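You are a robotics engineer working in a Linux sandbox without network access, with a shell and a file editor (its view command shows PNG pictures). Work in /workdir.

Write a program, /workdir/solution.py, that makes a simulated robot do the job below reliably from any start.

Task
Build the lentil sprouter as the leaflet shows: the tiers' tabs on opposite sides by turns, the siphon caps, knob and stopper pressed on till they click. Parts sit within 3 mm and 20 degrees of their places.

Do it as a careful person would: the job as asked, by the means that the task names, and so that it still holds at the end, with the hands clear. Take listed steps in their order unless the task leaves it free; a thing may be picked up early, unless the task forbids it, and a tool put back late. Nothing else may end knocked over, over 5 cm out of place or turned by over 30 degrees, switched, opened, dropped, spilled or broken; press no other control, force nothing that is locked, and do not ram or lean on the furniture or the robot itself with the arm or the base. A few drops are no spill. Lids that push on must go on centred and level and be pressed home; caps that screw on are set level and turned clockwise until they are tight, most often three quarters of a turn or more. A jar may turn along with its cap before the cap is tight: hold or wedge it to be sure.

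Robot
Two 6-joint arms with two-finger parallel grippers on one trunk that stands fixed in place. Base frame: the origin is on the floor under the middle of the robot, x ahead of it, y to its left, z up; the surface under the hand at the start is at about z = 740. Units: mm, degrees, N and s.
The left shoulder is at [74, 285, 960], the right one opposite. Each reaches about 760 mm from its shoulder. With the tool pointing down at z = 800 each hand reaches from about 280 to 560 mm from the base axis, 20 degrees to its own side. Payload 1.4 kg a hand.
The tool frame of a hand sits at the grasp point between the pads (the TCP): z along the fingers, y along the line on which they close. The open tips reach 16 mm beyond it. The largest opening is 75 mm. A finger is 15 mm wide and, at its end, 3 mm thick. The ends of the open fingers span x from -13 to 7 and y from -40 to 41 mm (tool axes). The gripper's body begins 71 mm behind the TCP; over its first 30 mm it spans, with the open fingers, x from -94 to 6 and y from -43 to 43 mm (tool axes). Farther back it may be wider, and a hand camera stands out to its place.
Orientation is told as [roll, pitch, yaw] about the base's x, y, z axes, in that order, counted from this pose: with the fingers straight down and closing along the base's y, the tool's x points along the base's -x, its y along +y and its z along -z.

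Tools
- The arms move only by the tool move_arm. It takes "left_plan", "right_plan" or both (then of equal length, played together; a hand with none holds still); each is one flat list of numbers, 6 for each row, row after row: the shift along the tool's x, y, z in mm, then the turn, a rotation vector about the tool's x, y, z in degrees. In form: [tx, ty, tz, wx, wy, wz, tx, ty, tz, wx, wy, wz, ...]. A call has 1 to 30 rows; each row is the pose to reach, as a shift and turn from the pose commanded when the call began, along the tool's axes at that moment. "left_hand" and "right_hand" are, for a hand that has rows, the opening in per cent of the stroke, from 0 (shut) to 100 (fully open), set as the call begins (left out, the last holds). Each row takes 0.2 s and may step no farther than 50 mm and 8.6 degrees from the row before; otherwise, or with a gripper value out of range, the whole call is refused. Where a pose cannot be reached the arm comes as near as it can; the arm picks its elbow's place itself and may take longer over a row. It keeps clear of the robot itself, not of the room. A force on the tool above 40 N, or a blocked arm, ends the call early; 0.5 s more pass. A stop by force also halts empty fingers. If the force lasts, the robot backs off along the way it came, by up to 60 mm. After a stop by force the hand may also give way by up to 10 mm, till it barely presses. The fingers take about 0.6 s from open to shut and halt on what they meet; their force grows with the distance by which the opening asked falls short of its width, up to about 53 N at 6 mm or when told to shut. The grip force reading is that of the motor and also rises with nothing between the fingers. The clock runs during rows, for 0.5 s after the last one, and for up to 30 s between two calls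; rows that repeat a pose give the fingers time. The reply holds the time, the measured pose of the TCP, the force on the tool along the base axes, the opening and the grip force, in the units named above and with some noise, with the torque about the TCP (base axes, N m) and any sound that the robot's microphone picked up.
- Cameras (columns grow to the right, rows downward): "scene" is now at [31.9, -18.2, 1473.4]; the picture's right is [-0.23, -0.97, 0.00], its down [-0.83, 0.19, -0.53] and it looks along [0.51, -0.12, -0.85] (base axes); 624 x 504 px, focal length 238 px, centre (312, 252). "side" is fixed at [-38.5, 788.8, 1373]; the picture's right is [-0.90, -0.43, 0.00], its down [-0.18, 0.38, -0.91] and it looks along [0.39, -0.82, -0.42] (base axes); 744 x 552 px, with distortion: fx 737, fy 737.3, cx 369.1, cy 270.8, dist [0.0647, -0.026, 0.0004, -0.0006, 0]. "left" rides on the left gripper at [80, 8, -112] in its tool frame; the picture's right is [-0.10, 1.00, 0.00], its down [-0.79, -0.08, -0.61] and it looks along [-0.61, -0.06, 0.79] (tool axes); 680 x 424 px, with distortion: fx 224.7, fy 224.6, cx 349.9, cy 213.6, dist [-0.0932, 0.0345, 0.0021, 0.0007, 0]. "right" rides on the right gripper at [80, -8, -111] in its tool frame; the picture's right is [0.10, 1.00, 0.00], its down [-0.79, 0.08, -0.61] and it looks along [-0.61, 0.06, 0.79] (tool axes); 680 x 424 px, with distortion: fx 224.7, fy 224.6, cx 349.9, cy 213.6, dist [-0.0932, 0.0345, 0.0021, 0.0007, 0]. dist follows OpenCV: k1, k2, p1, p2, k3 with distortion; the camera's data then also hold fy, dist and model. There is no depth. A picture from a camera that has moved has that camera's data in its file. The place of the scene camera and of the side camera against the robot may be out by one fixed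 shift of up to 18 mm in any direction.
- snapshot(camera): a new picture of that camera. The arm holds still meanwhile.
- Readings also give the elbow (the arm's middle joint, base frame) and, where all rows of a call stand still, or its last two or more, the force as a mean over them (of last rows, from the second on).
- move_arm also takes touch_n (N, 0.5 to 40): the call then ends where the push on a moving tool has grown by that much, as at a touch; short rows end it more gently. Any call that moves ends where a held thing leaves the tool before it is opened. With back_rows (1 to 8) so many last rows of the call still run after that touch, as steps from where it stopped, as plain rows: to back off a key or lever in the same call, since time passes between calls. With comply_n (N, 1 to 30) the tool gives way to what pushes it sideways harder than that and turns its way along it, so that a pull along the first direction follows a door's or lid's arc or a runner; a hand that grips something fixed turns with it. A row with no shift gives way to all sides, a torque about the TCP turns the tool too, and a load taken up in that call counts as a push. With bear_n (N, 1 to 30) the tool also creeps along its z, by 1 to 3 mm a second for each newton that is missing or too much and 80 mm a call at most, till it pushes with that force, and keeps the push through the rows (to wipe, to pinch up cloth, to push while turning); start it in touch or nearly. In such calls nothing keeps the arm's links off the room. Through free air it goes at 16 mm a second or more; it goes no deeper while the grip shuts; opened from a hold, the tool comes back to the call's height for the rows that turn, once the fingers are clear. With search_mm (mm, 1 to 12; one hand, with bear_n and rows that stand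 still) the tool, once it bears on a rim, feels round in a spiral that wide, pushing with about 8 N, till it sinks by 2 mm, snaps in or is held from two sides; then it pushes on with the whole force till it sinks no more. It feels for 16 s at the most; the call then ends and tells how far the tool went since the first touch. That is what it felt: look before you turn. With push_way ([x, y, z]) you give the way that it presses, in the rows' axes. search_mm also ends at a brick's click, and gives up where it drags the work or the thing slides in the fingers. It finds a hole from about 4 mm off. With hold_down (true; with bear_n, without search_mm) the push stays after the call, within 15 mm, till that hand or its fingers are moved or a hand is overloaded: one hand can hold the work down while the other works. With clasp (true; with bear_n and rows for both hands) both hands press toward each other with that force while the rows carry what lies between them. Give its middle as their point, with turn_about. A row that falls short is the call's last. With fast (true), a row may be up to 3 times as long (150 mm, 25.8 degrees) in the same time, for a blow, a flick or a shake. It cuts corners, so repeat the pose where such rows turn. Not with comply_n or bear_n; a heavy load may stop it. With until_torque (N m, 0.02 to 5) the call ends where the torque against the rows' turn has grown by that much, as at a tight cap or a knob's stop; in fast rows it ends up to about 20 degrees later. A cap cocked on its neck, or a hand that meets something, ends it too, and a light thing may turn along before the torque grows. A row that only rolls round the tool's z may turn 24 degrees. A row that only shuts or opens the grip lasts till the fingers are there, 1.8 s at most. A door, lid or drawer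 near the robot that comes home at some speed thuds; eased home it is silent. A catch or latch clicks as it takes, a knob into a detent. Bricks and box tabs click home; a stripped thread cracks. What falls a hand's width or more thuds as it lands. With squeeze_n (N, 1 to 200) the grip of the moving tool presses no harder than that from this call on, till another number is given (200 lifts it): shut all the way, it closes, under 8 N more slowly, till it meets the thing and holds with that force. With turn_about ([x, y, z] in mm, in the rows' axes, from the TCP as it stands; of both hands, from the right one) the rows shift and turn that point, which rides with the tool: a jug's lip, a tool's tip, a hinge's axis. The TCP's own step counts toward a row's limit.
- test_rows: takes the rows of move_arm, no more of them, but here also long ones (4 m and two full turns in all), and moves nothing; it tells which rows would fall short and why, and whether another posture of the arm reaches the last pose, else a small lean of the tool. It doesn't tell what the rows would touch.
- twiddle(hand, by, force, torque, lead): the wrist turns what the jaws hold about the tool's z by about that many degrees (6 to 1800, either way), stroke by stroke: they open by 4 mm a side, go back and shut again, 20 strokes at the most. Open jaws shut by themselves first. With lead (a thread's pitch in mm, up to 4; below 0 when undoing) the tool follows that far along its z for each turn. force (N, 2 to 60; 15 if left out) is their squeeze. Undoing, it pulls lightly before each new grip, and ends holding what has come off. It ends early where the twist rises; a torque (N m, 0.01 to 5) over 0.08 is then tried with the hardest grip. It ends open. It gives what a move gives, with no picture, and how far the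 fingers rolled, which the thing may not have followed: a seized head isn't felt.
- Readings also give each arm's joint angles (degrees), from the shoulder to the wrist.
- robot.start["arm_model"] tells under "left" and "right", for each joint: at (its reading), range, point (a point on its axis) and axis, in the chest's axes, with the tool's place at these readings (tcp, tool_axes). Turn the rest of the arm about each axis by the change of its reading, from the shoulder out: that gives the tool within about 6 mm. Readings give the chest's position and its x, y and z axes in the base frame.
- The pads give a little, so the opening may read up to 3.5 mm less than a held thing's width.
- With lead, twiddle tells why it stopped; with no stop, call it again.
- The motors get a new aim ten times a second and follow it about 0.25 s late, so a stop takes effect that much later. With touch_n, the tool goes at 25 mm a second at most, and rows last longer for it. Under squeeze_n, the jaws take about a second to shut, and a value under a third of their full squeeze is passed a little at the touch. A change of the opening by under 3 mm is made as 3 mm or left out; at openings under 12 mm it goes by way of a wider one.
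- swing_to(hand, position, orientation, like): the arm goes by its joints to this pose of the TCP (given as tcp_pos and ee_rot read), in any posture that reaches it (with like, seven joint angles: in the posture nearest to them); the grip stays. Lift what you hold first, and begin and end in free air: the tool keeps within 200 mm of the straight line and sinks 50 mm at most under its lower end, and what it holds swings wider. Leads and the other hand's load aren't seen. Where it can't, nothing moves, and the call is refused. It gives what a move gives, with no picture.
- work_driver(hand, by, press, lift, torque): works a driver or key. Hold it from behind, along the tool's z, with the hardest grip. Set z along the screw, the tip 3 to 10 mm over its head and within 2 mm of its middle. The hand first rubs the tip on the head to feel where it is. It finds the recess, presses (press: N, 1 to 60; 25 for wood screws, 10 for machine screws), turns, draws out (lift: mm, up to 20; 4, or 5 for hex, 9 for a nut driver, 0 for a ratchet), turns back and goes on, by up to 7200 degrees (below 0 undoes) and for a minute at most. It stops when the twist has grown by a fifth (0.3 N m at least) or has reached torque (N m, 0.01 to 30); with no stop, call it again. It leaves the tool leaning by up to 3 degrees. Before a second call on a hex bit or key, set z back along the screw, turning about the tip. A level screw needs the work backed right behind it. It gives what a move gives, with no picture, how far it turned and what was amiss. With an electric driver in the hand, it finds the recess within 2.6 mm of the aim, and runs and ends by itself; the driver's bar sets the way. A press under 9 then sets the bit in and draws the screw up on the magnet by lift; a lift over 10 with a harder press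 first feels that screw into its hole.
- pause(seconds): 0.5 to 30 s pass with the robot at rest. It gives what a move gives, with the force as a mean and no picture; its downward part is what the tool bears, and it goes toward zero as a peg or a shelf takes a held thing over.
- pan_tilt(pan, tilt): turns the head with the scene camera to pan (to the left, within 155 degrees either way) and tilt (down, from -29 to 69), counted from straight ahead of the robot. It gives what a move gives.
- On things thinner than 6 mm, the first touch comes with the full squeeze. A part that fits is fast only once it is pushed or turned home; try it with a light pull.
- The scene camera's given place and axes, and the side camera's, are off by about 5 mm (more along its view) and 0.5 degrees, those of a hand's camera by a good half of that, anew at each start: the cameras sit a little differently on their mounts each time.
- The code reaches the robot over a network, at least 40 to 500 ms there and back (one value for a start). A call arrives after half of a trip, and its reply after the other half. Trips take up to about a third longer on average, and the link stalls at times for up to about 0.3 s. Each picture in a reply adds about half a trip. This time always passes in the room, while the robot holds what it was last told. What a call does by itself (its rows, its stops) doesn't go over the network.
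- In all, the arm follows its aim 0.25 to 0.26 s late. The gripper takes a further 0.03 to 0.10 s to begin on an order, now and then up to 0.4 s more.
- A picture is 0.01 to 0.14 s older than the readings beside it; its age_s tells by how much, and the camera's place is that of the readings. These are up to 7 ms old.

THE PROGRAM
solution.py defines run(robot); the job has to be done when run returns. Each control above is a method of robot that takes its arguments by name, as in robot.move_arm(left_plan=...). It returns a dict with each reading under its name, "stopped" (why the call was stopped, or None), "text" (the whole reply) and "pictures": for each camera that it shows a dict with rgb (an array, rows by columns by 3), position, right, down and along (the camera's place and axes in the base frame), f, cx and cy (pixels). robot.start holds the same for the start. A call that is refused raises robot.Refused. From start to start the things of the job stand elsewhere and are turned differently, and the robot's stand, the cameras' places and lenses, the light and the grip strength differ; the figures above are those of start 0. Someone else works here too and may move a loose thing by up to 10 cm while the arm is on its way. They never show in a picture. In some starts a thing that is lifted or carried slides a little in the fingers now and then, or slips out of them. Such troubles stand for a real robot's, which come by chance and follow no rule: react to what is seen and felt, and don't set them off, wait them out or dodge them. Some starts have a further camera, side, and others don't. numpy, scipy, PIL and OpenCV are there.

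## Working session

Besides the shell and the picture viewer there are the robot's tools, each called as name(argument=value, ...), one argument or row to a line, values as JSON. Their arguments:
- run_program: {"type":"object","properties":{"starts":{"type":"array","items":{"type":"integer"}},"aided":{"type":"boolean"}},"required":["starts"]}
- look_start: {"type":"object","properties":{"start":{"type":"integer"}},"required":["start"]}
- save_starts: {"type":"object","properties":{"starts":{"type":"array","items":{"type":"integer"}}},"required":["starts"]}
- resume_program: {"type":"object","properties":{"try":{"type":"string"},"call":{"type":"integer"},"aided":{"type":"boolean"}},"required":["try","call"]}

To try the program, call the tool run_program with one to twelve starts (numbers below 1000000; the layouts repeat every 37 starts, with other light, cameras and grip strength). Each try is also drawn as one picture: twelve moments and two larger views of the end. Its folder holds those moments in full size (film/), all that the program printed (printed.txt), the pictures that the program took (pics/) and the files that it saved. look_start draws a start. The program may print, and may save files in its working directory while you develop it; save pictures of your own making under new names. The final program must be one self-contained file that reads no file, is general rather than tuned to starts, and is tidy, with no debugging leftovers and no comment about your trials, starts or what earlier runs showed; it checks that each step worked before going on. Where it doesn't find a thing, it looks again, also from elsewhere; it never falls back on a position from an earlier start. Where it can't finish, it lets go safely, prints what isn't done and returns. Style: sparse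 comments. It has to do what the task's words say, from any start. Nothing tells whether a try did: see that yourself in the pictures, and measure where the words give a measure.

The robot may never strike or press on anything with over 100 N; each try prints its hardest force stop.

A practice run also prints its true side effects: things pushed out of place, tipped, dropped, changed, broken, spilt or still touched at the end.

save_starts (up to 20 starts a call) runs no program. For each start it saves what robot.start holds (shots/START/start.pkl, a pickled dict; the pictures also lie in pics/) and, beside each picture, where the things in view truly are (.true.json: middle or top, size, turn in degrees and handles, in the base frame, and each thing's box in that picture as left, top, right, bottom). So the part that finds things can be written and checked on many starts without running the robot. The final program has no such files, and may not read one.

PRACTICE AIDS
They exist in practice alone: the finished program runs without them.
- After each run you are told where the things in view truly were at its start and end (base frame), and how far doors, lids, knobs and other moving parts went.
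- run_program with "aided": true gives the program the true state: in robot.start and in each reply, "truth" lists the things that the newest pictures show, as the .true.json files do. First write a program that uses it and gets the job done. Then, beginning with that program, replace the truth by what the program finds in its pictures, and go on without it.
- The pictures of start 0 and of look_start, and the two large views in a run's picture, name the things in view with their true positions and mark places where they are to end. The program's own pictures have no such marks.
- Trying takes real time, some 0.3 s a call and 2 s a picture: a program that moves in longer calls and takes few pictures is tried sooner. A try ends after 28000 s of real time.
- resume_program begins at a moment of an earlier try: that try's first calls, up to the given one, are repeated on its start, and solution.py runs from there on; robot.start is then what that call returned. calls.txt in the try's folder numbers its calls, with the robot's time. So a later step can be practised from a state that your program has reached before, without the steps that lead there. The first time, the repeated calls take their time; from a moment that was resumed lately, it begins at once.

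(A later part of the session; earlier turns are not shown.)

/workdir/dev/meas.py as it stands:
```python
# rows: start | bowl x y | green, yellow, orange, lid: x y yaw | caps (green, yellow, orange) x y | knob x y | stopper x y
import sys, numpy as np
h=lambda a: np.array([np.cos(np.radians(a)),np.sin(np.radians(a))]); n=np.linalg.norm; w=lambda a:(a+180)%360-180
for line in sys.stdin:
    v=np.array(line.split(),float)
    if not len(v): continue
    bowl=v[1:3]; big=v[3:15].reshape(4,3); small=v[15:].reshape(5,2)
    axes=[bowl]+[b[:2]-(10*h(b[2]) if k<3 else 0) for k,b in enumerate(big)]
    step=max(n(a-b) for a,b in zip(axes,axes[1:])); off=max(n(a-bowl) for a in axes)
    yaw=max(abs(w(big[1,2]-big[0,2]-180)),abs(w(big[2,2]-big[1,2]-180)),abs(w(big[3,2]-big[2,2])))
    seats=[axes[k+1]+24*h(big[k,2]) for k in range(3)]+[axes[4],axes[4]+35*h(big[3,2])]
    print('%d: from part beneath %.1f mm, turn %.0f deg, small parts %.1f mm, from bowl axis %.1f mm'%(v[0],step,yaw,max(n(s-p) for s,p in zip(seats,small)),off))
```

run_program(
  starts=[8101,16223,33347,48859,61271,90437,173003,288061,361217,480013,640049,812347],
  aided=false,
)

```text
start 8101: the program ran to its end; ended at 621 s after 416 calls; force stops 0; side effects: none; picture: runs/055_start8101/film.png
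truly, at the start (base frame, mm): sprouter catch bowl middle [648.0, -192.0, 765.0], turned -102.0 degrees; green sprouting tier middle [682.0, -360.0, 761.0], turned -9.0 degrees; yellow sprouting tier middle [496.0, 26.0, 761.0], turned 45.0 degrees; orange sprouting tier middle [677.0, -17.0, 761.0], turned 11.0 degrees; sprouter lid middle [499.0, -420.0, 752.0], turned -58.0 degrees; siphon cap middle [561.0, -76.0, 749.0], turned -52.0 degrees; siphon cap middle [500.0, -121.0, 751.0], turned -113.0 degrees; siphon cap middle [537.0, -143.0, 749.0], turned 60.0 degrees; wooden lid knob middle [447.0, -158.0, 754.0], turned 30.0 degrees; filler stopper middle [552.0, -328.0, 752.0], turned -123.0 degrees; vent cap middle [449.0, 188.0, 748.0], turned -89.0 degrees; wing nut middle [452.0, 328.0, 750.0], turned -59.0 degrees; stuffer crosshead middle [543.0, 250.0, 751.0], turned -85.0 degrees
truly, at the end (base frame, mm): sprouter catch bowl middle [597.0, -228.0, 765.0], turned -103.0 degrees; green sprouting tier middle [596.0, -239.0, 805.0], turned -92.0 degrees; yellow sprouting tier middle [598.0, -219.0, 841.0], turned 88.0 degrees; orange sprouting tier middle [598.0, -239.0, 877.0], turned -88.0 degrees; sprouter lid middle [597.0, -228.0, 904.0], turned -90.0 degrees; siphon cap middle [598.0, -205.0, 841.0], turned -134.0 degrees; siphon cap middle [599.0, -253.0, 877.0], turned -51.0 degrees; siphon cap middle [596.0, -253.0, 805.0], turned -39.0 degrees; wooden lid knob middle [597.0, -228.0, 916.0], turned 150.0 degrees; filler stopper middle [597.0, -263.0, 915.0], turned -113.0 degrees; wing nut middle [451.0, 413.0, 750.0], turned -119.0 degrees; wing nut middle [452.0, 328.0, 750.0], turned -59.0 degrees; stuffing nozzle middle [480.0, 514.0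, 751.0], turned -89.0 degrees
The sprouter is built.

start 16223: the program ran to its end; ended at 751 s after 491 calls; force stops 0; side effects: none; picture: runs/055_start16223/film.png
truly, at the start (base frame, mm): sprouter catch bowl middle [597.0, -163.0, 765.0], turned -113.0 degrees; green sprouting tier middle [669.0, -373.0, 761.0], turned -40.0 degrees; yellow sprouting tier middle [442.0, 98.0, 761.0], turned 65.0 degrees; orange sprouting tier middle [606.0, 54.0, 761.0], turned 11.0 degrees; sprouter lid middle [416.0, -316.0, 752.0], turned 138.0 degrees; siphon cap middle [438.0, -60.0, 749.0], turned 157.0 degrees; siphon cap middle [425.0, -112.0, 751.0], turned -99.0 degrees; siphon cap middle [523.0, -275.0, 749.0], turned -21.0 degrees; wooden lid knob middle [369.0, -132.0, 754.0], turned 142.0 degrees; filler stopper middle [347.0, -211.0, 752.0], turned 96.0 degrees; vent cap middle [378.0, 259.0, 748.0], turned -89.0 degrees; stuffer crosshead middle [472.0, 320.0, 751.0], turned -85.0 degrees; hand wheel middle [568.0, 257.0, 752.0], turned -89.0 degrees; wing nut middle [381.0, 399.0, 750.0], turned -59.0 degrees
truly, at the end (base frame, mm): sprouter catch bowl middle [554.0, -147.0, 765.0], turned -113.0 degrees; green sprouting tier middle [555.0, -158.0, 805.0], turned -87.0 degrees; yellow sprouting tier middle [553.0, -139.0, 841.0], turned 96.0 degrees; orange sprouting tier middle [554.0, -159.0, 877.0], turned -81.0 degrees; sprouter lid middle [552.0, -150.0, 904.0], turned -82.0 degrees; siphon cap middle [551.0, -125.0, 841.0], turned 78.0 degrees; siphon cap middle [557.0, -173.0, 877.0], turned -31.0 degrees; siphon cap middle [555.0, -172.0, 805.0], turned 72.0 degrees; wooden lid knob middle [552.0, -150.0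, 916.0], turned -103.0 degrees; filler stopper middle [557.0, -184.0, 915.0], turned -148.0 degrees; wing nut middle [380.0, 484.0, 750.0], turned -119.0 degrees; wing nut middle [381.0, 399.0, 750.0], turned -59.0 degrees; stuffing nozzle middle [410.0, 584.0, 751.0], turned -89.0 degrees; vent cap middle [378.0, 259.0, 748.0], turned -89.0 degrees; stuffer crosshead middle [472.0, 320.0, 751.0], turned -85.0 degrees
The sprouter is built.

start 33347: the program ran to its end; ended at 806 s after 468 calls; force stops 0; side effects: none; picture: runs/055_start33347/film.png
truly, at the start (base frame, mm): sprouter catch bowl middle [508.0, -189.0, 765.0], turned -89.0 degrees; green sprouting tier middle [540.0, -360.0, 761.0], turned -9.0 degrees; yellow sprouting tier middle [373.0, 36.0, 761.0], turned 41.0 degrees; orange sprouting tier middle [535.0, -17.0, 761.0], turned 11.0 degrees; sprouter lid middle [328.0, -393.0, 752.0], turned -152.0 degrees; siphon cap middle [348.0, -115.0, 749.0], turned -3.0 degrees; siphon cap middle [360.0, -194.0, 751.0], turned -66.0 degrees; siphon cap middle [429.0, -278.0, 749.0], turned -156.0 degrees; wooden lid knob middle [292.0, -126.0, 754.0], turned 167.0 degrees; filler stopper middle [282.0, -216.0, 752.0], turned -149.0 degrees; vent cap middle [307.0, 188.0, 748.0], turned -89.0 degrees; stuffer crosshead middle [402.0, 250.0, 751.0], turned -85.0 degrees; hand wheel middle [497.0, 186.0, 752.0], turned -89.0 degrees; wing nut middle [310.0, 328.0, 750.0], turned -59.0 degrees; stuffer piston middle [541.0, 282.0, 822.0], turned -149.0 degrees
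truly, at the end (base frame, mm): sprouter catch bowl middle [508.0, -189.0, 765.0], turned -89.0 degrees; green sprouting tier middle [508.0, -200.0, 805.0], turned -89.0 degrees; yellow sprouting tier middle [508.0, -181.0, 841.0], turned 91.0 degrees; orange sprouting tier middle [508.0, -200.0, 877.0], turned -88.0 degrees; sprouter lid middle [508.0, -189.0, 904.0], turned -88.0 degrees; siphon cap middle [508.0, -167.0, 841.0], turned -97.0 degrees; siphon cap middle [508.0, -214.0, 877.0], turned 66.0 degrees; siphon cap middle [508.0, -214.0, 805.0], turned 73.0 degrees; wooden lid knob middle [508.0, -189.0, 916.0], turned 160.0 degrees; filler stopper middle [509.0, -224.0, 915.0], turned -16.0 degrees; wing nut middle [309.0, 413.0, 750.0], turned -119.0 degrees; wing nut middle [310.0, 328.0, 750.0], turned -59.0 degrees; stuffing nozzle middle [339.0, 514.0, 751.0], turned -89.0 degrees; vent cap middle [307.0, 188.0, 748.0], turned -89.0 degrees; stuffer crosshead middle [402.0, 250.0, 751.0], turned -85.0 degrees; piston seal middle [401.0, 640.0, 745.0], turned -89.0 degrees
Trouble: the siphon cap slipped out of the fingers.
The sprouter is built.

start 48859: the program ran to its end; ended at 693 s after 460 calls; force stops 0; side effects: none; picture: runs/055_start48859/film.png
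truly, at the start (base frame, mm): sprouter catch bowl middle [543.0, -224.0, 765.0], turned -89.0 degrees; green sprouting tier middle [576.0, -395.0, 761.0], turned -9.0 degrees; yellow sprouting tier middle [400.0, 14.0, 761.0], turned 61.0 degrees; orange sprouting tier middle [571.0, -52.0, 761.0], turned 11.0 degrees; sprouter lid middle [365.0, -431.0, 752.0], turned 23.0 degrees; siphon cap middle [422.0, -145.0, 749.0], turned 104.0 degrees; siphon cap middle [414.0, -201.0, 751.0], turned -87.0 degrees; siphon cap middle [455.0, -306.0, 749.0], turned -44.0 degrees; wooden lid knob middle [314.0, -116.0, 754.0], turned -124.0 degrees; filler stopper middle [384.0, -272.0, 752.0], turned 60.0 degrees; vent cap middle [343.0, 153.0, 748.0], turned -89.0 degrees; stuffer crosshead middle [437.0, 214.0, 751.0], turned -85.0 degrees; wing nut middle [346.0, 293.0, 750.0], turned -59.0 degrees; hand wheel middle [533.0, 151.0, 752.0], turned -89.0 degrees; stuffer piston middle [576.0, 246.0, 822.0], turned -149.0 degrees; wing nut middle [344.0, 378.0, 750.0], turned -119.0 degrees
truly, at the end (base frame, mm): sprouter catch bowl middle [543.0, -224.0, 765.0], turned -89.0 degrees; green sprouting tier middle [544.0, -233.0, 805.0], turned -88.0 degrees; yellow sprouting tier middle [542.0, -214.0, 841.0], turned 95.0 degrees; orange sprouting tier middle [544.0, -234.0, 877.0], turned -83.0 degrees; sprouter lid middle [543.0, -224.0, 904.0], turned -84.0 degrees; siphon cap middle [541.0, -200.0, 841.0], turned -86.0 degrees; siphon cap middle [546.0, -248.0, 877.0], turned -12.0 degrees; siphon cap middle [545.0, -247.0, 805.0], turned 63.0 degrees; wooden lid knob middle [543.0, -224.0, 916.0], turned -109.0 degrees; filler stopper middle [547.0, -259.0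, 915.0], turned -175.0 degrees; wing nut middle [344.0, 378.0, 750.0], turned -119.0 degrees; stuffing nozzle middle [374.0, 478.0, 751.0], turned -89.0 degrees; wing nut middle [346.0, 293.0, 750.0], turned -59.0 degrees; piston seal middle [436.0, 604.0, 745.0], turned -89.0 degrees; vent cap middle [343.0, 153.0, 748.0], turned -89.0 degrees; stuffer crosshead middle [437.0, 214.0, 751.0], turned -85.0 degrees
The sprouter is built.

start 61271: the program ran to its end; ended at 784 s after 501 calls; force stops 0; side effects: none; picture: runs/055_start61271/film.png
truly, at the start (base frame, mm): sprouter catch bowl middle [538.0, 161.0, 765.0], turned -20.0 degrees; green sprouting tier middle [687.0, 77.0, 761.0], turned 36.0 degrees; yellow sprouting tier middle [279.0, 231.0, 761.0], turned 107.0 degrees; orange sprouting tier middle [444.0, 313.0, 761.0], turned 72.0 degrees; sprouter lid middle [577.0, -61.0, 752.0], turned -20.0 degrees; siphon cap middle [411.0, 170.0, 749.0], turned 8.0 degrees; siphon cap middle [423.0, 50.0, 749.0], turned 73.0 degrees; siphon cap middle [559.0, 38.0, 749.0], turned -68.0 degrees; wooden lid knob middle [366.0, 71.0, 754.0], turned 167.0 degrees; filler stopper middle [497.0, 48.0, 752.0], turned 112.0 degrees; hand wheel middle [270.0, 433.0, 752.0], turned -44.0 degrees; stuffer crosshead middle [157.0, 410.0, 751.0], turned -40.0 degrees; stuffer piston middle [234.0, 532.0, 822.0], turned -104.0 degrees; leaflet middle [716.0, 354.0, 873.0], turned -44.0 degrees
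truly, at the end (base frame, mm): sprouter catch bowl middle [586.0, 207.0, 765.0], turned -20.0 degrees; green sprouting tier middle [594.0, 200.0, 805.0], turned -43.0 degrees; yellow sprouting tier middle [580.0, 213.0, 841.0], turned 135.0 degrees; orange sprouting tier middle [593.0, 199.0, 877.0], turned -47.0 degrees; sprouter lid middle [586.0, 207.0, 904.0], turned -47.0 degrees; siphon cap middle [570.0, 223.0, 841.0], turned -164.0 degrees; siphon cap middle [603.0, 188.0, 877.0], turned 161.0 degrees; siphon cap middle [604.0, 191.0, 805.0], turned 125.0 degrees; wooden lid knob middle [586.0, 207.0, 916.0], turned -99.0 degrees; filler stopper middle [609.0, 181.0, 915.0], turned 155.0 degrees; stuffer crosshead middle [157.0, 410.0, 751.0], turned -40.0 degrees; hand wheel middle [270.0, 433.0, 752.0], turned -44.0 degrees; stuffer piston middle [234.0, 532.0, 822.0], turned -104.0 degrees
The sprouter is built.

start 90437: the program ran to its end; ended at 772 s after 430 calls; force stops 0; side effects: none; picture: runs/055_start90437/film.png
truly, at the start (base frame, mm): sprouter catch bowl middle [579.0, -259.0, 765.0], turned -89.0 degrees; green sprouting tier middle [611.0, -431.0, 761.0], turned -9.0 degrees; yellow sprouting tier middle [454.0, -25.0, 761.0], turned 27.0 degrees; orange sprouting tier middle [606.0, -75.0, 761.0], turned 30.0 degrees; sprouter lid middle [387.0, -407.0, 752.0], turned -29.0 degrees; siphon cap middle [458.0, -195.0, 749.0], turned -152.0 degrees; siphon cap middle [422.0, -293.0, 751.0], turned -71.0 degrees; siphon cap middle [490.0, -375.0, 749.0], turned -140.0 degrees; wooden lid knob middle [393.0, -220.0, 754.0], turned 179.0 degrees; filler stopper middle [378.0, -163.0, 752.0], turned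 91.0 degrees; vent cap middle [378.0, 118.0, 748.0], turned -89.0 degrees; stuffer crosshead middle [472.0, 179.0, 751.0], turned -85.0 degrees; wing nut middle [381.0, 258.0, 750.0], turned -59.0 degrees; hand wheel middle [568.0, 115.0, 752.0], turned -89.0 degrees; wing nut middle [380.0, 343.0, 750.0], turned -119.0 degrees
truly, at the end (base frame, mm): sprouter catch bowl middle [579.0, -259.0, 765.0], turned -89.0 degrees; green sprouting tier middle [579.0, -270.0, 805.0], turned -89.0 degrees; yellow sprouting tier middle [578.0, -250.0, 841.0], turned 89.0 degrees; orange sprouting tier middle [577.0, -270.0, 877.0], turned -87.0 degrees; sprouter lid middle [578.0, -260.0, 904.0], turned -89.0 degrees; siphon cap middle [579.0, -284.0, 805.0], turned 50.0 degrees; siphon cap middle [578.0, -284.0, 877.0], turned -2.0 degrees; siphon cap middle [578.0, -236.0, 841.0], turned 6.0 degrees; wooden lid knob middle [578.0, -260.0, 916.0], turned -52.0 degrees; filler stopper middle [578.0, -295.0, 915.0], turned -160.0 degrees; wing nut middle [380.0, 343.0, 750.0], turned -119.0 degrees; stuffing nozzle middle [410.0, 443.0, 751.0], turned -89.0 degrees; wing nut middle [381.0, 258.0, 750.0], turned -59.0 degrees; piston seal middle [471.0, 569.0, 745.0], turned -89.0 degrees
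The sprouter is built.

start 173003: the program ran to its end; ended at 636 s after 394 calls; force stops 0; side effects: none; picture: runs/055_start173003/film.png
truly, at the start (base frame, mm): sprouter catch bowl middle [508.0, -118.0, 765.0], turned -89.0 degrees; green sprouting tier middle [540.0, -290.0, 761.0], turned -9.0 degrees; yellow sprouting tier middle [382.0, 132.0, 761.0], turned 40.0 degrees; orange sprouting tier middle [536.0, 68.0, 761.0], turned 18.0 degrees; sprouter lid middle [333.0, -366.0, 752.0], turned 171.0 degrees; siphon cap middle [447.0, -5.0, 751.0], turned -111.0 degrees; siphon cap middle [381.0, -162.0, 751.0], turned -70.0 degrees; siphon cap middle [411.0, -224.0, 749.0], turned -152.0 degrees; wooden lid knob middle [310.0, -162.0, 754.0], turned 175.0 degrees; filler stopper middle [352.0, -234.0, 752.0], turned 55.0 degrees; wing nut middle [310.0, 399.0, 750.0], turned -59.0 degrees; wing nut middle [309.0, 484.0, 750.0], turned -119.0 degrees; stuffer crosshead middle [402.0, 320.0, 751.0], turned -85.0 degrees; vent cap middle [307.0, 259.0, 748.0], turned -89.0 degrees; stuffing nozzle middle [339.0, 584.0, 751.0], turned -89.0 degrees; stuffer piston middle [541.0, 352.0, 822.0], turned -149.0 degrees
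truly, at the end (base frame, mm): sprouter catch bowl middle [508.0, -118.0, 765.0], turned -89.0 degrees; green sprouting tier middle [508.0, -129.0, 805.0], turned -91.0 degrees; yellow sprouting tier middle [509.0, -110.0, 841.0], turned 89.0 degrees; orange sprouting tier middle [509.0, -131.0, 877.0], turned -88.0 degrees; sprouter lid middle [509.0, -122.0, 904.0], turned -89.0 degrees; siphon cap middle [509.0, -96.0, 841.0], turned -101.0 degrees; siphon cap middle [509.0, -145.0, 877.0], turned -149.0 degrees; siphon cap middle [508.0, -143.0, 805.0], turned -12.0 degrees; wooden lid knob middle [509.0, -122.0, 916.0], turned -63.0 degrees; filler stopper middle [510.0, -157.0, 915.0], turned -173.0 degrees; wing nut middle [309.0, 484.0, 750.0], turned -119.0 degrees; wing nut middle [310.0, 399.0, 750.0], turned -59.0 degrees; stuffing nozzle middle [339.0, 584.0, 751.0], turned -89.0 degrees; vent cap middle [307.0, 259.0, 748.0], turned -89.0 degrees; stuffer crosshead middle [402.0, 320.0, 751.0], turned -85.0 degrees; stuffer stand middle [500.0, 512.0, 824.0], turned -89.0 degrees
Trouble: the green tier is not where it was.
The sprouter is built.

start 288061: the program ran to its end; ended at 581 s after 349 calls; force stops 0; side effects: none; picture: runs/055_start288061/film.png
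truly, at the start (base frame, mm): sprouter catch bowl middle [543.0, -224.0, 765.0], turned -89.0 degrees; green sprouting tier middle [570.0, -478.0, 761.0], turned -132.0 degrees; yellow sprouting tier middle [410.0, -5.0, 761.0], turned 67.0 degrees; orange sprouting tier middle [571.0, -52.0, 761.0], turned 11.0 degrees; sprouter lid middle [401.0, -416.0, 752.0], turned -69.0 degrees; siphon cap middle [453.0, -146.0, 751.0], turned -78.0 degrees; siphon cap middle [399.0, -225.0, 751.0], turned -95.0 degrees; siphon cap middle [470.0, -338.0, 749.0], turned 59.0 degrees; wooden lid knob middle [326.0, -238.0, 754.0], turned -15.0 degrees; filler stopper middle [353.0, -310.0, 752.0], turned 21.0 degrees; vent cap middle [343.0, 153.0, 748.0], turned -89.0 degrees; stuffer crosshead middle [437.0, 214.0, 751.0], turned -85.0 degrees; hand wheel middle [533.0, 151.0, 752.0], turned -89.0 degrees; wing nut middle [346.0, 293.0, 750.0], turned -59.0 degrees; stuffer piston middle [576.0, 246.0, 822.0], turned -149.0 degrees
truly, at the end (base frame, mm): sprouter catch bowl middle [543.0, -224.0, 765.0], turned -89.0 degrees; green sprouting tier middle [545.0, -235.0, 805.0], turned -89.0 degrees; yellow sprouting tier middle [544.0, -216.0, 841.0], turned 91.0 degrees; orange sprouting tier middle [545.0, -237.0, 877.0], turned -87.0 degrees; sprouter lid middle [544.0, -227.0, 904.0], turned -88.0 degrees; siphon cap middle [544.0, -202.0, 841.0], turned -127.0 degrees; siphon cap middle [546.0, -251.0, 877.0], turned -33.0 degrees; siphon cap middle [545.0, -249.0, 805.0], turned 75.0 degrees; wooden lid knob middle [544.0, -227.0, 916.0], turned 27.0 degrees; filler stopper middle [545.0, -262.0, 915.0], turned 152.0 degrees; wing nut middle [345.0, 378.0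, 750.0], turned -119.0 degrees; stuffing nozzle middle [374.0, 478.0, 751.0], turned -89.0 degrees; wing nut middle [346.0, 293.0, 750.0], turned -59.0 degrees; piston seal middle [436.0, 604.0, 745.0], turned -89.0 degrees
The sprouter is built.

start 361217: the program ran to its end; ended at 808 s after 511 calls; force stops 0; side effects: none; picture: runs/055_start361217/film.png
truly, at the start (base frame, mm): sprouter catch bowl middle [608.0, -152.0, 765.0], turned -107.0 degrees; green sprouting tier middle [646.0, -325.0, 761.0], turned -9.0 degrees; yellow sprouting tier middle [472.0, 93.0, 761.0], turned 39.0 degrees; orange sprouting tier middle [646.0, 40.0, 761.0], turned 14.0 degrees; sprouter lid middle [467.0, -385.0, 752.0], turned -66.0 degrees; siphon cap middle [491.0, -243.0, 749.0], turned -34.0 degrees; siphon cap middle [486.0, -179.0, 751.0], turned -92.0 degrees; siphon cap middle [416.0, -270.0, 749.0], turned -82.0 degrees; wooden lid knob middle [431.0, -192.0, 754.0], turned -104.0 degrees; filler stopper middle [463.0, -120.0, 752.0], turned -18.0 degrees; vent cap middle [413.0, 224.0, 748.0], turned -89.0 degrees; stuffer crosshead middle [508.0, 285.0, 751.0], turned -85.0 degrees; wing nut middle [416.0, 364.0, 750.0], turned -59.0 degrees; hand wheel middle [604.0, 221.0, 752.0], turned -89.0 degrees
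truly, at the end (base frame, mm): sprouter catch bowl middle [608.0, -152.0, 765.0], turned -106.0 degrees; green sprouting tier middle [609.0, -162.0, 805.0], turned -86.0 degrees; yellow sprouting tier middle [608.0, -143.0, 841.0], turned 94.0 degrees; orange sprouting tier middle [611.0, -163.0, 877.0], turned -84.0 degrees; sprouter lid middle [609.0, -154.0, 904.0], turned -86.0 degrees; siphon cap middle [610.0, -176.0, 805.0], turned -15.0 degrees; siphon cap middle [607.0, -129.0, 841.0], turned 7.0 degrees; siphon cap middle [612.0, -177.0, 877.0], turned -10.0 degrees; wooden lid knob middle [609.0, -154.0, 916.0], turned 10.0 degrees; filler stopper middle [611.0, -189.0, 915.0], turned 76.0 degrees; wing nut middle [415.0, 449.0, 750.0], turned -119.0 degrees; wing nut middle [416.0, 364.0, 750.0], turned -59.0 degrees; stuffing nozzle middle [445.0, 549.0, 751.0], turned -89.0 degrees; vent cap middle [413.0, 224.0, 748.0], turned -89.0 degrees
Trouble: the green tier slipped out of the fingers.
The sprouter is built.

start 480013: the program ran to its end; ended at 759 s after 438 calls; force stops 0; side effects: none; picture: runs/055_start480013/film.png
truly, at the start (base frame, mm): sprouter catch bowl middle [543.0, -154.0, 765.0], turned -89.0 degrees; green sprouting tier middle [573.0, -371.0, 761.0], turned -135.0 degrees; yellow sprouting tier middle [408.0, 74.0, 761.0], turned 83.0 degrees; orange sprouting tier middle [571.0, 19.0, 761.0], turned 11.0 degrees; sprouter lid middle [379.0, -341.0, 752.0], turned 65.0 degrees; siphon cap middle [376.0, -112.0, 749.0], turned -170.0 degrees; siphon cap middle [422.0, -87.0, 749.0], turned -130.0 degrees; siphon cap middle [392.0, -211.0, 751.0], turned -73.0 degrees; wooden lid knob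 middle [354.0, -186.0, 754.0], turned -43.0 degrees; filler stopper middle [467.0, -240.0, 752.0], turned -35.0 degrees; vent cap middle [343.0, 224.0, 748.0], turned -89.0 degrees; stuffer crosshead middle [437.0, 285.0, 751.0], turned -85.0 degrees; hand wheel middle [533.0, 221.0, 752.0], turned -89.0 degrees; wing nut middle [346.0, 364.0, 750.0], turned -59.0 degrees
truly, at the end (base frame, mm): sprouter catch bowl middle [543.0, -154.0, 765.0], turned -89.0 degrees; green sprouting tier middle [543.0, -164.0, 805.0], turned -89.0 degrees; yellow sprouting tier middle [542.0, -144.0, 841.0], turned 92.0 degrees; orange sprouting tier middle [544.0, -163.0, 877.0], turned -83.0 degrees; sprouter lid middle [544.0, -153.0, 904.0], turned -86.0 degrees; siphon cap middle [542.0, -130.0, 841.0], turned 7.0 degrees; siphon cap middle [543.0, -178.0, 805.0], turned 59.0 degrees; siphon cap middle [546.0, -177.0, 877.0], turned -26.0 degrees; wooden lid knob middle [544.0, -153.0, 916.0], turned 81.0 degrees; filler stopper middle [546.0, -188.0, 915.0], turned 60.0 degrees; wing nut middle [345.0, 449.0, 750.0], turned -119.0 degrees; wing nut middle [346.0, 364.0, 750.0], turned -59.0 degrees; stuffing nozzle middle [374.0, 549.0, 751.0], turned -89.0 degrees; vent cap middle [343.0, 224.0, 748.0], turned -89.0 degrees; stuffer crosshead middle [437.0, 285.0, 751.0], turned -85.0 degrees
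The sprouter is built.

start 640049: the program ran to its end; ended at 766 s after 446 calls; force stops 0; side effects: none; picture: runs/055_start640049/film.png
truly, at the start (base frame, mm): sprouter catch bowl middle [608.0, -152.0, 765.0], turned -107.0 degrees; green sprouting tier middle [646.0, -325.0, 761.0], turned -9.0 degrees; yellow sprouting tier middle [472.0, 93.0, 761.0], turned 39.0 degrees; orange sprouting tier middle [646.0, 40.0, 761.0], turned 14.0 degrees; sprouter lid middle [467.0, -385.0, 752.0], turned -66.0 degrees; siphon cap middle [491.0, -243.0, 749.0], turned -34.0 degrees; siphon cap middle [486.0, -179.0, 751.0], turned -92.0 degrees; siphon cap middle [416.0, -270.0, 749.0], turned -82.0 degrees; wooden lid knob middle [431.0, -192.0, 754.0], turned -104.0 degrees; filler stopper middle [463.0, -120.0, 752.0], turned -18.0 degrees; vent cap middle [413.0, 224.0, 748.0], turned -89.0 degrees; stuffer crosshead middle [508.0, 285.0, 751.0], turned -85.0 degrees; wing nut middle [416.0, 364.0, 750.0], turned -59.0 degrees
truly, at the end (base frame, mm): sprouter catch bowl middle [578.0, -132.0, 765.0], turned -107.0 degrees; green sprouting tier middle [578.0, -143.0, 805.0], turned -88.0 degrees; yellow sprouting tier middle [578.0, -123.0, 841.0], turned 92.0 degrees; orange sprouting tier middle [580.0, -143.0, 877.0], turned -82.0 degrees; sprouter lid middle [577.0, -134.0, 904.0], turned -84.0 degrees; siphon cap middle [578.0, -157.0, 805.0], turned -19.0 degrees; siphon cap middle [578.0, -109.0, 841.0], turned -48.0 degrees; siphon cap middle [582.0, -157.0, 877.0], turned 168.0 degrees; wooden lid knob middle [577.0, -134.0, 916.0], turned -58.0 degrees; filler stopper middle [581.0, -169.0, 915.0], turned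 37.0 degrees; wing nut middle [415.0, 449.0, 750.0], turned -119.0 degrees; wing nut middle [416.0, 364.0, 750.0], turned -59.0 degrees; stuffing nozzle middle [445.0, 549.0, 751.0], turned -89.0 degrees; vent cap middle [413.0, 224.0, 748.0], turned -89.0 degrees
The sprouter is built.

start 812347: the program ran to its end; ended at 847 s after 435 calls; force stops 0; side effects: none; picture: runs/055_start812347/film.png
truly, at the start (base frame, mm): sprouter catch bowl middle [543.0, -153.0, 765.0], turned -89.0 degrees; green sprouting tier middle [573.0, -370.0, 761.0], turned -135.0 degrees; yellow sprouting tier middle [408.0, 74.0, 761.0], turned 83.0 degrees; orange sprouting tier middle [571.0, 19.0, 761.0], turned 11.0 degrees; sprouter lid middle [379.0, -341.0, 752.0], turned 65.0 degrees; siphon cap middle [376.0, -112.0, 749.0], turned -170.0 degrees; siphon cap middle [422.0, -87.0, 749.0], turned -130.0 degrees; siphon cap middle [392.0, -211.0, 751.0], turned -73.0 degrees; wooden lid knob middle [354.0, -186.0, 754.0], turned -43.0 degrees; filler stopper middle [467.0, -240.0, 752.0], turned -35.0 degrees; vent cap middle [343.0, 224.0, 748.0], turned -89.0 degrees; stuffer crosshead middle [437.0, 285.0, 751.0], turned -85.0 degrees; hand wheel middle [533.0, 222.0, 752.0], turned -89.0 degrees; wing nut middle [346.0, 364.0, 750.0], turned -59.0 degrees
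truly, at the end (base frame, mm): sprouter catch bowl middle [543.0, -153.0, 765.0], turned -89.0 degrees; green sprouting tier middle [544.0, -164.0, 805.0], turned -87.0 degrees; yellow sprouting tier middle [543.0, -144.0, 841.0], turned 91.0 degrees; orange sprouting tier middle [544.0, -164.0, 877.0], turned -83.0 degrees; sprouter lid middle [543.0, -154.0, 904.0], turned -84.0 degrees; siphon cap middle [543.0, -130.0, 841.0], turned 20.0 degrees; siphon cap middle [545.0, -178.0, 805.0], turned 63.0 degrees; siphon cap middle [545.0, -178.0, 877.0], turned -27.0 degrees; wooden lid knob middle [543.0, -154.0, 916.0], turned 84.0 degrees; filler stopper middle [547.0, -189.0, 915.0], turned 51.0 degrees; wing nut middle [344.0, 449.0, 750.0], turned -119.0 degrees; wing nut middle [346.0, 364.0, 750.0], turned -59.0 degrees; stuffing nozzle middle [374.0, 549.0, 751.0], turned -89.0 degrees; vent cap middle [343.0, 224.0, 748.0], turned -89.0 degrees; stuffer crosshead middle [437.0, 285.0, 751.0], turned -85.0 degrees
The sprouter is built.
```

```bash
cd /workdir && python dev/meas.py <<'E'
8101 597 -228 596 -239 -92 598 -219 88 598 -239 -88 597 -228 -90 596 -253 598 -205 599 -253 597 -228 597 -263
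16223 554 -147 555 -158 -87 553 -139 96 554 -159 -81 552 -150 -82 555 -172 551 -125 557 -173 552 -150 557 -184
33347 508 -189 508 -200 -89 508 -181 91 508 -200 -88 508 -189 -88 508 -214 508 -167 508 -214 508 -189 509 -224
48859 543 -224 544 -233 -88 542 -214 95 544 -234 -83 543 -224 -84 545 -247 541 -200 546 -248 543 -224 547 -259
61271 586 207 594 200 -43 580 213 135 593 199 -47 586 207 -47 604 191 570 223 603 188 586 207 609 181
90437 579 -259 579 -270 -89 578 -250 89 577 -270 -87 578 -260 -89 579 -284 578 -236 578 -284 578 -260 578 -295
173003 508 -118 508 -129 -91 509 -110 89 509 -131 -88 509 -122 -89 508 -143 509 -96 509 -145 509 -122 510 -157
288061 543 -224 545 -235 -89 544 -216 91 545 -237 -87 544 -227 -88 545 -249 544 -202 546 -251 544 -227 545 -262
361217 608 -152 609 -162 -86 608 -143 94 611 -163 -84 609 -154 -86 610 -176 607 -129 612 -177 609 -154 611 -189
480013 543 -154 543 -164 -89 542 -144 92 544 -163 -83 544 -153 -86 543 -178 542 -130 546 -177 544 -153 546 -188
640049 578 -132 578 -143 -88 578 -123 92 580 -143 -82 577 -134 -84 578 -157 578 -109 582 -157 577 -134 581 -169
812347 543 -153 544 -164 -87 543 -144 91 544 -164 -83 543 -154 -84 545 -178 543 -130 545 -178 543 -154 547 -189
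E
grep -n "" runs/055_start*/printed.txt
```

```text
8101: from part beneath 1.3 mm, turn 4 deg, small parts 0.5 mm, from bowl axis 1.2 mm
16223: from part beneath 1.6 mm, turn 3 deg, small parts 0.8 mm, from bowl axis 3.6 mm
33347: from part beneath 1.1 mm, turn 1 deg, small parts 0.5 mm, from bowl axis 2.0 mm
48859: from part beneath 1.2 mm, turn 3 deg, small parts 0.5 mm, from bowl axis 1.2 mm
61271: from part beneath 1.0 mm, turn 2 deg, small parts 1.0 mm, from bowl axis 1.5 mm
90437: from part beneath 1.5 mm, turn 4 deg, small parts 0.6 mm, from bowl axis 2.7 mm
173003: from part beneath 1.2 mm, turn 3 deg, small parts 0.5 mm, from bowl axis 4.1 mm
288061: from part beneath 2.1 mm, turn 2 deg, small parts 0.3 mm, from bowl axis 3.4 mm
361217: from part beneath 1.3 mm, turn 2 deg, small parts 0.5 mm, from bowl axis 2.2 mm
480013: from part beneath 1.2 mm, turn 5 deg, small parts 0.5 mm, from bowl axis 1.4 mm
640049: from part beneath 1.8 mm, turn 6 deg, small parts 0.5 mm, from bowl axis 2.2 mm
812347: from part beneath 1.1 mm, turn 6 deg, small parts 0.7 mm, from bowl axis 1.1 mm
runs/055_start16223/printed.txt:1:The sprouter is built.
runs/055_start173003/printed.txt:1:Trouble: the green tier is not where it was.
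runs/055_start173003/printed.txt:2:The sprouter is built.
runs/055_start288061/printed.txt:1:The sprouter is built.
runs/055_start33347/printed.txt:1:Trouble: the siphon cap slipped out of the fingers.
runs/055_start33347/printed.txt:2:The sprouter is built.
runs/055_start361217/printed.txt:1:Trouble: the green tier slipped out of the fingers.
runs/055_start361217/printed.txt:2:The sprouter is built.
runs/055_start480013/printed.txt:1:The sprouter is built.
runs/055_start48859/printed.txt:1:The sprouter is built.
runs/055_start61271/printed.txt:1:The sprouter is built.
runs/055_start640049/printed.txt:1:The sprouter is built.
runs/055_start8101/printed.txt:1:The sprouter is built.
runs/055_start812347/printed.txt:1:The sprouter is built.
runs/055_start90437/printed.txt:1:The sprouter is built.
```

View /workdir/runs/055_start173003/film.png

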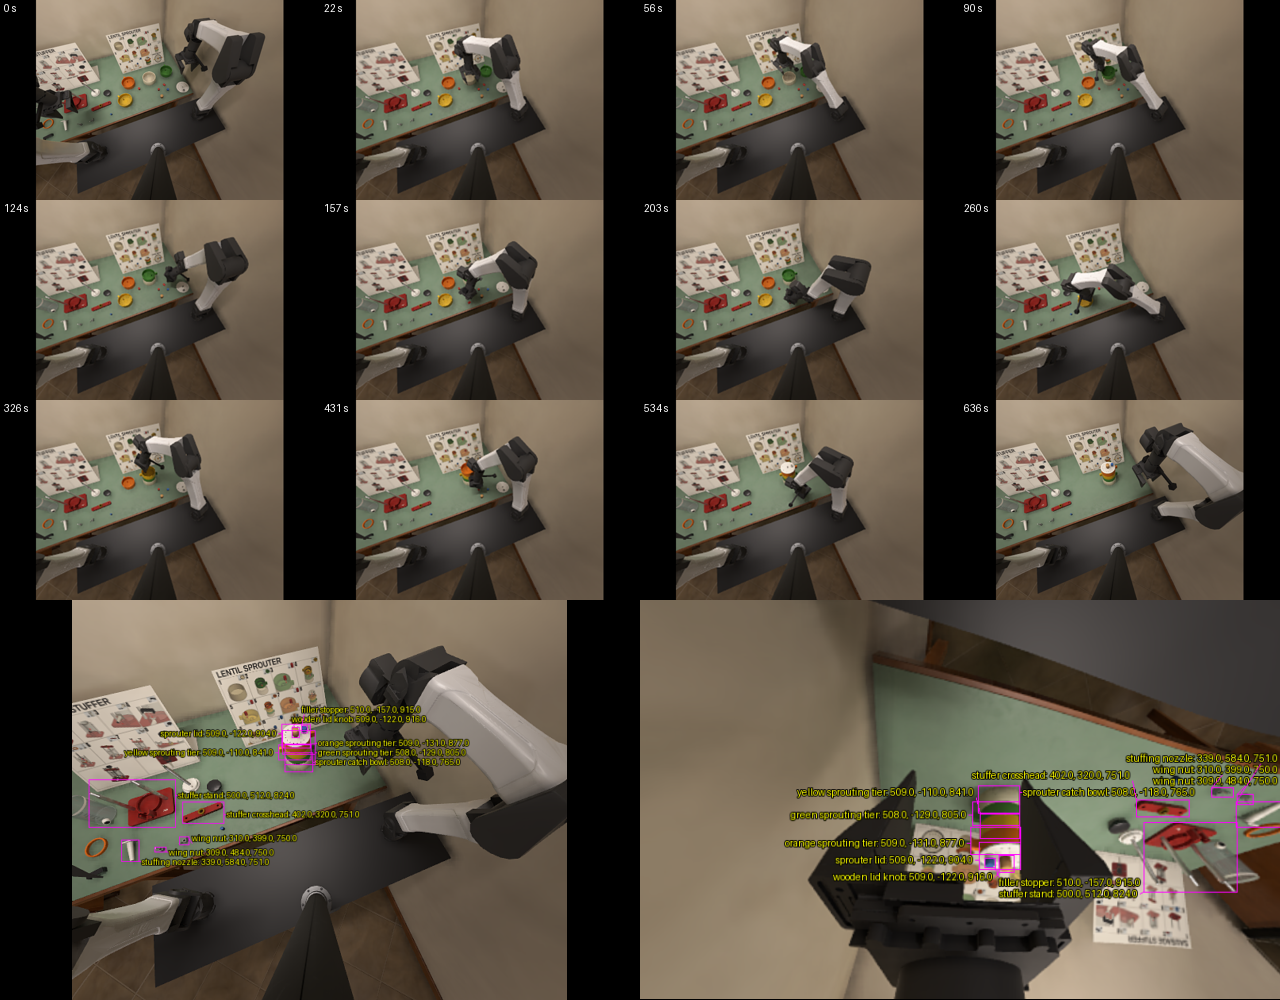

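```bash
cd /workdir && wc -l src/*.py dev/mk.py dev/hooks.py && cat dev/mk.py dev/hooks.py && grep -nE "^(class|def|    def) " solution.py
```

```text
   138 src/a_geometry.py
   220 src/b_vision.py
   313 src/c_arm.py
   162 src/d_parts.py
    97 src/e_room.py
   480 src/f_eyes.py
   322 src/g_hands.py
   298 src/h_build.py
     9 dev/mk.py
    53 dev/hooks.py
  2092 total
# mk.py main.py | final : builds ../solution.py
import glob,sys,re
src=''.join(open(f).read() for f in sorted(glob.glob('/workdir/src/[a-y]_*.py')))
if sys.argv[1]=='final':
    src=''.join(l for l in src.splitlines(True) if not l.rstrip().endswith('# dev'))+'\n\ndef run(robot):\n    Builder(robot).build()\n'
else:
    src+=open('/workdir/dev/hooks.py').read()+open(sys.argv[1]).read()
compile(src,'solution.py','exec')
open('/workdir/solution.py','w').write(src)


# dev hooks
import pickle, sys, time, traceback
np.set_printoptions(precision=2, suppress=True, linewidth=220)
_LOG = [None]; _T = [0.0, 0]
def log(*a):
    print('%3d %6.1f' % (_T[1], _T[0]), *a, file=_LOG[0], flush=True)
class Spy:
    def __init__(s, robot):
        s.r = robot; s.start = robot.start; s.Refused = robot.Refused; s.calls = []; s.truth = robot.start.get('truth')
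        _LOG[0] = open('out.txt', 'w')
    def __getattr__(s, name):
        def call(**kw):
            r = getattr(s.r, name)(**kw); _T[1] += 1; _T[0] = r.get('time_s', _T[0])
            if r.get('truth') is not None: s.truth = r['truth']
            s.calls.append((name, kw, {k: (v if k != 'pictures' else {c: {a: b for a, b in p.items() if a != 'rgb'} for c, p in v.items()}) for k, v in r.items()}))
            return r
        return call
    def save(s):
        pickle.dump(({k: v for k, v in s.start.items() if k != 'pictures'}, s.calls), open('calls.pkl', 'wb'))
def save_state(cell, tag):
    robot = cell.robot; cell.robot = None; seen = [p.seen for p in cell.parts]; field = cell.room.field; cell.room.field = None
    for a in cell.arms: a.robot = None
    for p in cell.parts: p.seen = None
    class P(pickle.Pickler):
        def persistent_id(s, o): return o.__name__ if isinstance(o, type) and o.__name__ in globals() and globals()[o.__name__] is o and o.__module__ == Part.__module__ else next((k for k in ('BOWL','TIER','LID','CAP','KNOB','STOPPER') if globals()[k] is o), None)
    with open('state_%03d_%s.pkl' % (_T[1], tag), 'wb') as f: P(f).dump(cell)
    cell.robot = robot; cell.room.field = field
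    for a in cell.arms: a.robot = robot
    for p, s in zip(cell.parts, seen): p.seen = s
def load_state(path, robot=None):
    class U(pickle.Unpickler):
        def persistent_load(s, k): return globals()[k]
    cell = U(open(path, "rb")).load(); cell.robot = robot; cell.room.__dict__.setdefault("end", getattr(cell.room, "ends", [0])[0]); cell.room.build(cell.room.heights)
    for p in cell.parts: p.__dict__.setdefault("tumbled", False); p.__dict__.setdefault("turns", 0.0)
    cell.troubles = 0; cell.__dict__.setdefault("span", (70, 570)); cell.__dict__.setdefault("random", np.random.default_rng(0)); cell.__dict__.setdefault("ready", True)
    _T[1] = int(path.split('state_')[1][:3])
    for a in cell.arms:
        a.robot = robot; a.clicked = False
        if robot and a.name + '_tcp_pos' in robot.start: a.note(robot.start)
    return cell
def dev_run(robot, main):
    spy = Spy(robot); t = time.process_time()
    try: main(spy)
    except Exception: print(traceback.format_exc()[-900:]); log(traceback.format_exc())
    spy.save(); print('calls', _T[1], 'time', _T[0], 'cpu', round(time.process_time() - t))
def tr(cell, *names):
    for t in cell.robot.truth or []:
        if any(all(w in t['name'] for w in n.split()) for n in names) and not ('lid' in names and 'knob' in t['name'] and 'knob' not in names): log('TRUTH', t['name'], np.array(t['centre']) - ('tier' in t['name']) * 10 * heading(t['yaw']), 'yaw', t['yaw'], 'tilt', t['tilt'], t['foot_top_z'])
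def side(cell, *names):
    if cell.robot.truth is None: return
    cell.robot.snapshot(camera='side' if 'side' in cell.robot.start['pictures'] else 'scene'); tr(cell, *names)
17:class Failed(Exception):
23:def shift(x=0.0, y=0.0, z=0.0):
30:def turn(axis, degrees):
40:def from_twist(twist):
48:def to_twist(pose):
53:def inverse(pose):
60:def carry(pose, points):
64:def lifted(pose, height):
68:def origin(pose):
72:def norm(vectors):
76:def wrap(degrees):
80:def bearing(vectors):
84:def heading(degrees):
88:def ramp(values, low, high):
92:def grid(*axes):
96:def circle(radius, z, count=72, x=0.0):
100:def tool_pose(point, yaw, lean):
114:def links(q):
123:def solve_joints(tool):
143:def likeness(rgb, colour):
161:def table_tint(rgb):
175:class View:
176:    def __init__(self, picture, tint):
190:    def distort(self, flat):
198:    def flat(self, points):
202:    def pixels(self, points):
206:    def sample(image, pixels, outside=0.0):
213:    def shows(self, pixels):
216:    def match(self, colour, pixels):
219:    def outline(self, points, count):
234:    def hide(self, points, margin):
241:    def edges(self, pixels, normals, colour, reach, fringe):
274:class Fit:
280:    def __init__(self, view, bodies, colour, spread, reaches=(6, 4, 2.5, 2.5), count=120, usable=None):
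318:class SpotFit:
321:    def __init__(self, view, pose, spots, spread):
375:def finger_piece(index, side, gap):
380:def hand_balls(gap):
393:class Arm:
394:    def __init__(self, robot, name):
409:    def note(self, reply):
416:    def read_joints(self, read):
419:    def true_base(self):
422:    def camera(self, q, errors):
426:    def joints(self, pose):
430:    def pose_at(self, q):
434:    def q(self):
438:    def pose(self):
442:    def leaning(self):
445:    def slack(self, q):
450:    def reach(self, *poses):
453:    def rise(self, height):
460:    def balls(self, pose, gap):
468:    def rows(self, path, since=None):
478:    def admits(self, path):
486:    def play(self, path, gap=None, since=None, **options):
503:    def miss(self, q):
508:    def go(self, goal, pace=15.0, rest=0, **options):
516:    def lower(self, goal, touch=5.0, pace=4.0):
529:    def approach(self, goal):
538:    def push(self, most, travel):
561:    def set_gap(self, gap, rows=3, **options):
564:    def follow(self, path, gap=None):
580:    def snapshot(self):
586:    def measure_mount(self, views):
602:class Mark:
605:    def __init__(self, point, spread):
609:class Calibration:
612:    def __init__(self, arms):
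615:    def add(self, view, seen):
623:    def solve(self, rounds=3):
645:    def linearise(sighting, reweigh):
665:class Kind:
666:    def __init__(self, radius, height, rings, hold, wall=None, floor=0.0, hole=None, spigot=()):
692:class Part:
693:    def __init__(self, name, kind, colour):
699:    def put(self, pose, across=30.0, up=1.5):
708:    def pose(self):
712:    def middle(self):
716:    def spot(self):
720:    def yaw(self):
723:    def turned(self, yaw):
727:    def upright(self):
731:    def lying(self):
735:    def flipped(self):
739:    def on_table(self):
742:    def body(self):
745:    def distance(self, points):
769:def fit_part(view, part, pose, spread, reaches=(6, 4, 2.5, 2.5)):
779:def resting(kind, spot, yaw, tilt):
786:def scores(view, part, feet, ground):
807:def best_places(views, part, centre, radius, ground, count):
827:class Room:
835:    def __init__(self):
840:    def forget(self):
845:    def carve(self, view, reach):
859:    def bare(self, points):
864:    def find_table(self):
875:    def on_table(self, points, margin):
879:    def spot(self, along, depth):
883:    def edge(self):
887:    def assume(self, height, back):
892:    def update(self, parts):
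904:    def build(self, heights):
913:    def distance(self, points):
930:class Workcell:
931:    def __init__(self, robot):
946:    def standing(self):
949:    def nearest(self, part):
952:    def clearance(self, arm, poses, gap, ignore=(), load=None):
972:    def travel(self, arm, goal, gap=None, then=None):
993:    def plan(self, arm, end, gap):
1027:    def waypoints(arm, start, end):
1045:    def park(self, arm):
1052:    def cover(self, view, part=None):
1079:    def in_view(self, view, part):
1089:    def sight(self, view, part):
1108:    def displace(self, part, by):
1116:    def bare_at(view, part):
1120:    def look(self, arm):
1133:    def compare(self, view):
1153:    def measure(self, view, trusting=True):
1179:    def scene(self):
1183:    def get_bearings(self):
1207:    def grounds(self, part):
1220:    def find(self, views, parts):
1245:    def posture(self, views, part, foot):
1271:    def tab_at(self, view, part, yaws):
1281:    def find_turn(self, view, part, least=0.22):
1315:    def find_tilt(self, view, part):
1330:    def right_way(self, view, part):
1348:    def viewpoints(self, arm, target, distances, aims=(14,)):
1360:    def survey(self, arm):
1380:    def review(self, views):
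1396:def pinch(top, yaw, lean, depth):
1402:def holds(part, skews=(0, 10, -10, 20, -20)):
1422:def squared(part, tool):
1428:class Handler(Workcell):
1429:    def use(self, arm):
1436:    def close_looks(self, arm, part):
1457:    def inspect(self, arm, part):
1470:    def confirm(self, views, part):
1487:    def look_over(self, arm, target):
1498:    def examine(self, part):
1510:    def locate(self, part):
1526:    def bad_luck(self, poses):
1534:    def rate(self, arm, poses, part, least=1.5):
1551:    def choose(self, arm, part, targets, costs):
1568:    def take(self, arm, part, hold):
1592:    def aim(self, arm, targets, costs):
1599:    def measure_load(self, arm, view):
1616:    def let_go(self, arm):
1622:    def sites(self, part, count=8):
1638:    def table_targets(self, part, upright):
1661:    def set_down(self, arm, target):
1678:    def rearrange(self, part):
1691:    def fetch(self, part, seats, costs):
1712:class Builder(Handler):
1713:    def __init__(self, robot):
1717:    def take_stock(self):
1736:    def prospects(self, spot):
1747:    def make_room(self):
1754:    def place_bowl(self):
1778:    def hover(self, seats, costs, back=0.0):
1799:    def find_way_in(self, entry, sink, play):
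1828:    def straighten(self, middle, pressed=False):
1844:    def is_nested(self, part, seat):
1853:    def stack_on(self, part):
1877:    def press_on(self, part):
1892:    def push_in(self, part):
1910:    def press_top(self, part):
1928:    def add_cap(self):
1935:    def free_hand(self):
1946:    def withdraw(self):
1950:    def attempt(self, step):
1964:    def to_do(self):
1977:    def build(self):
1989:def run(robot):
```

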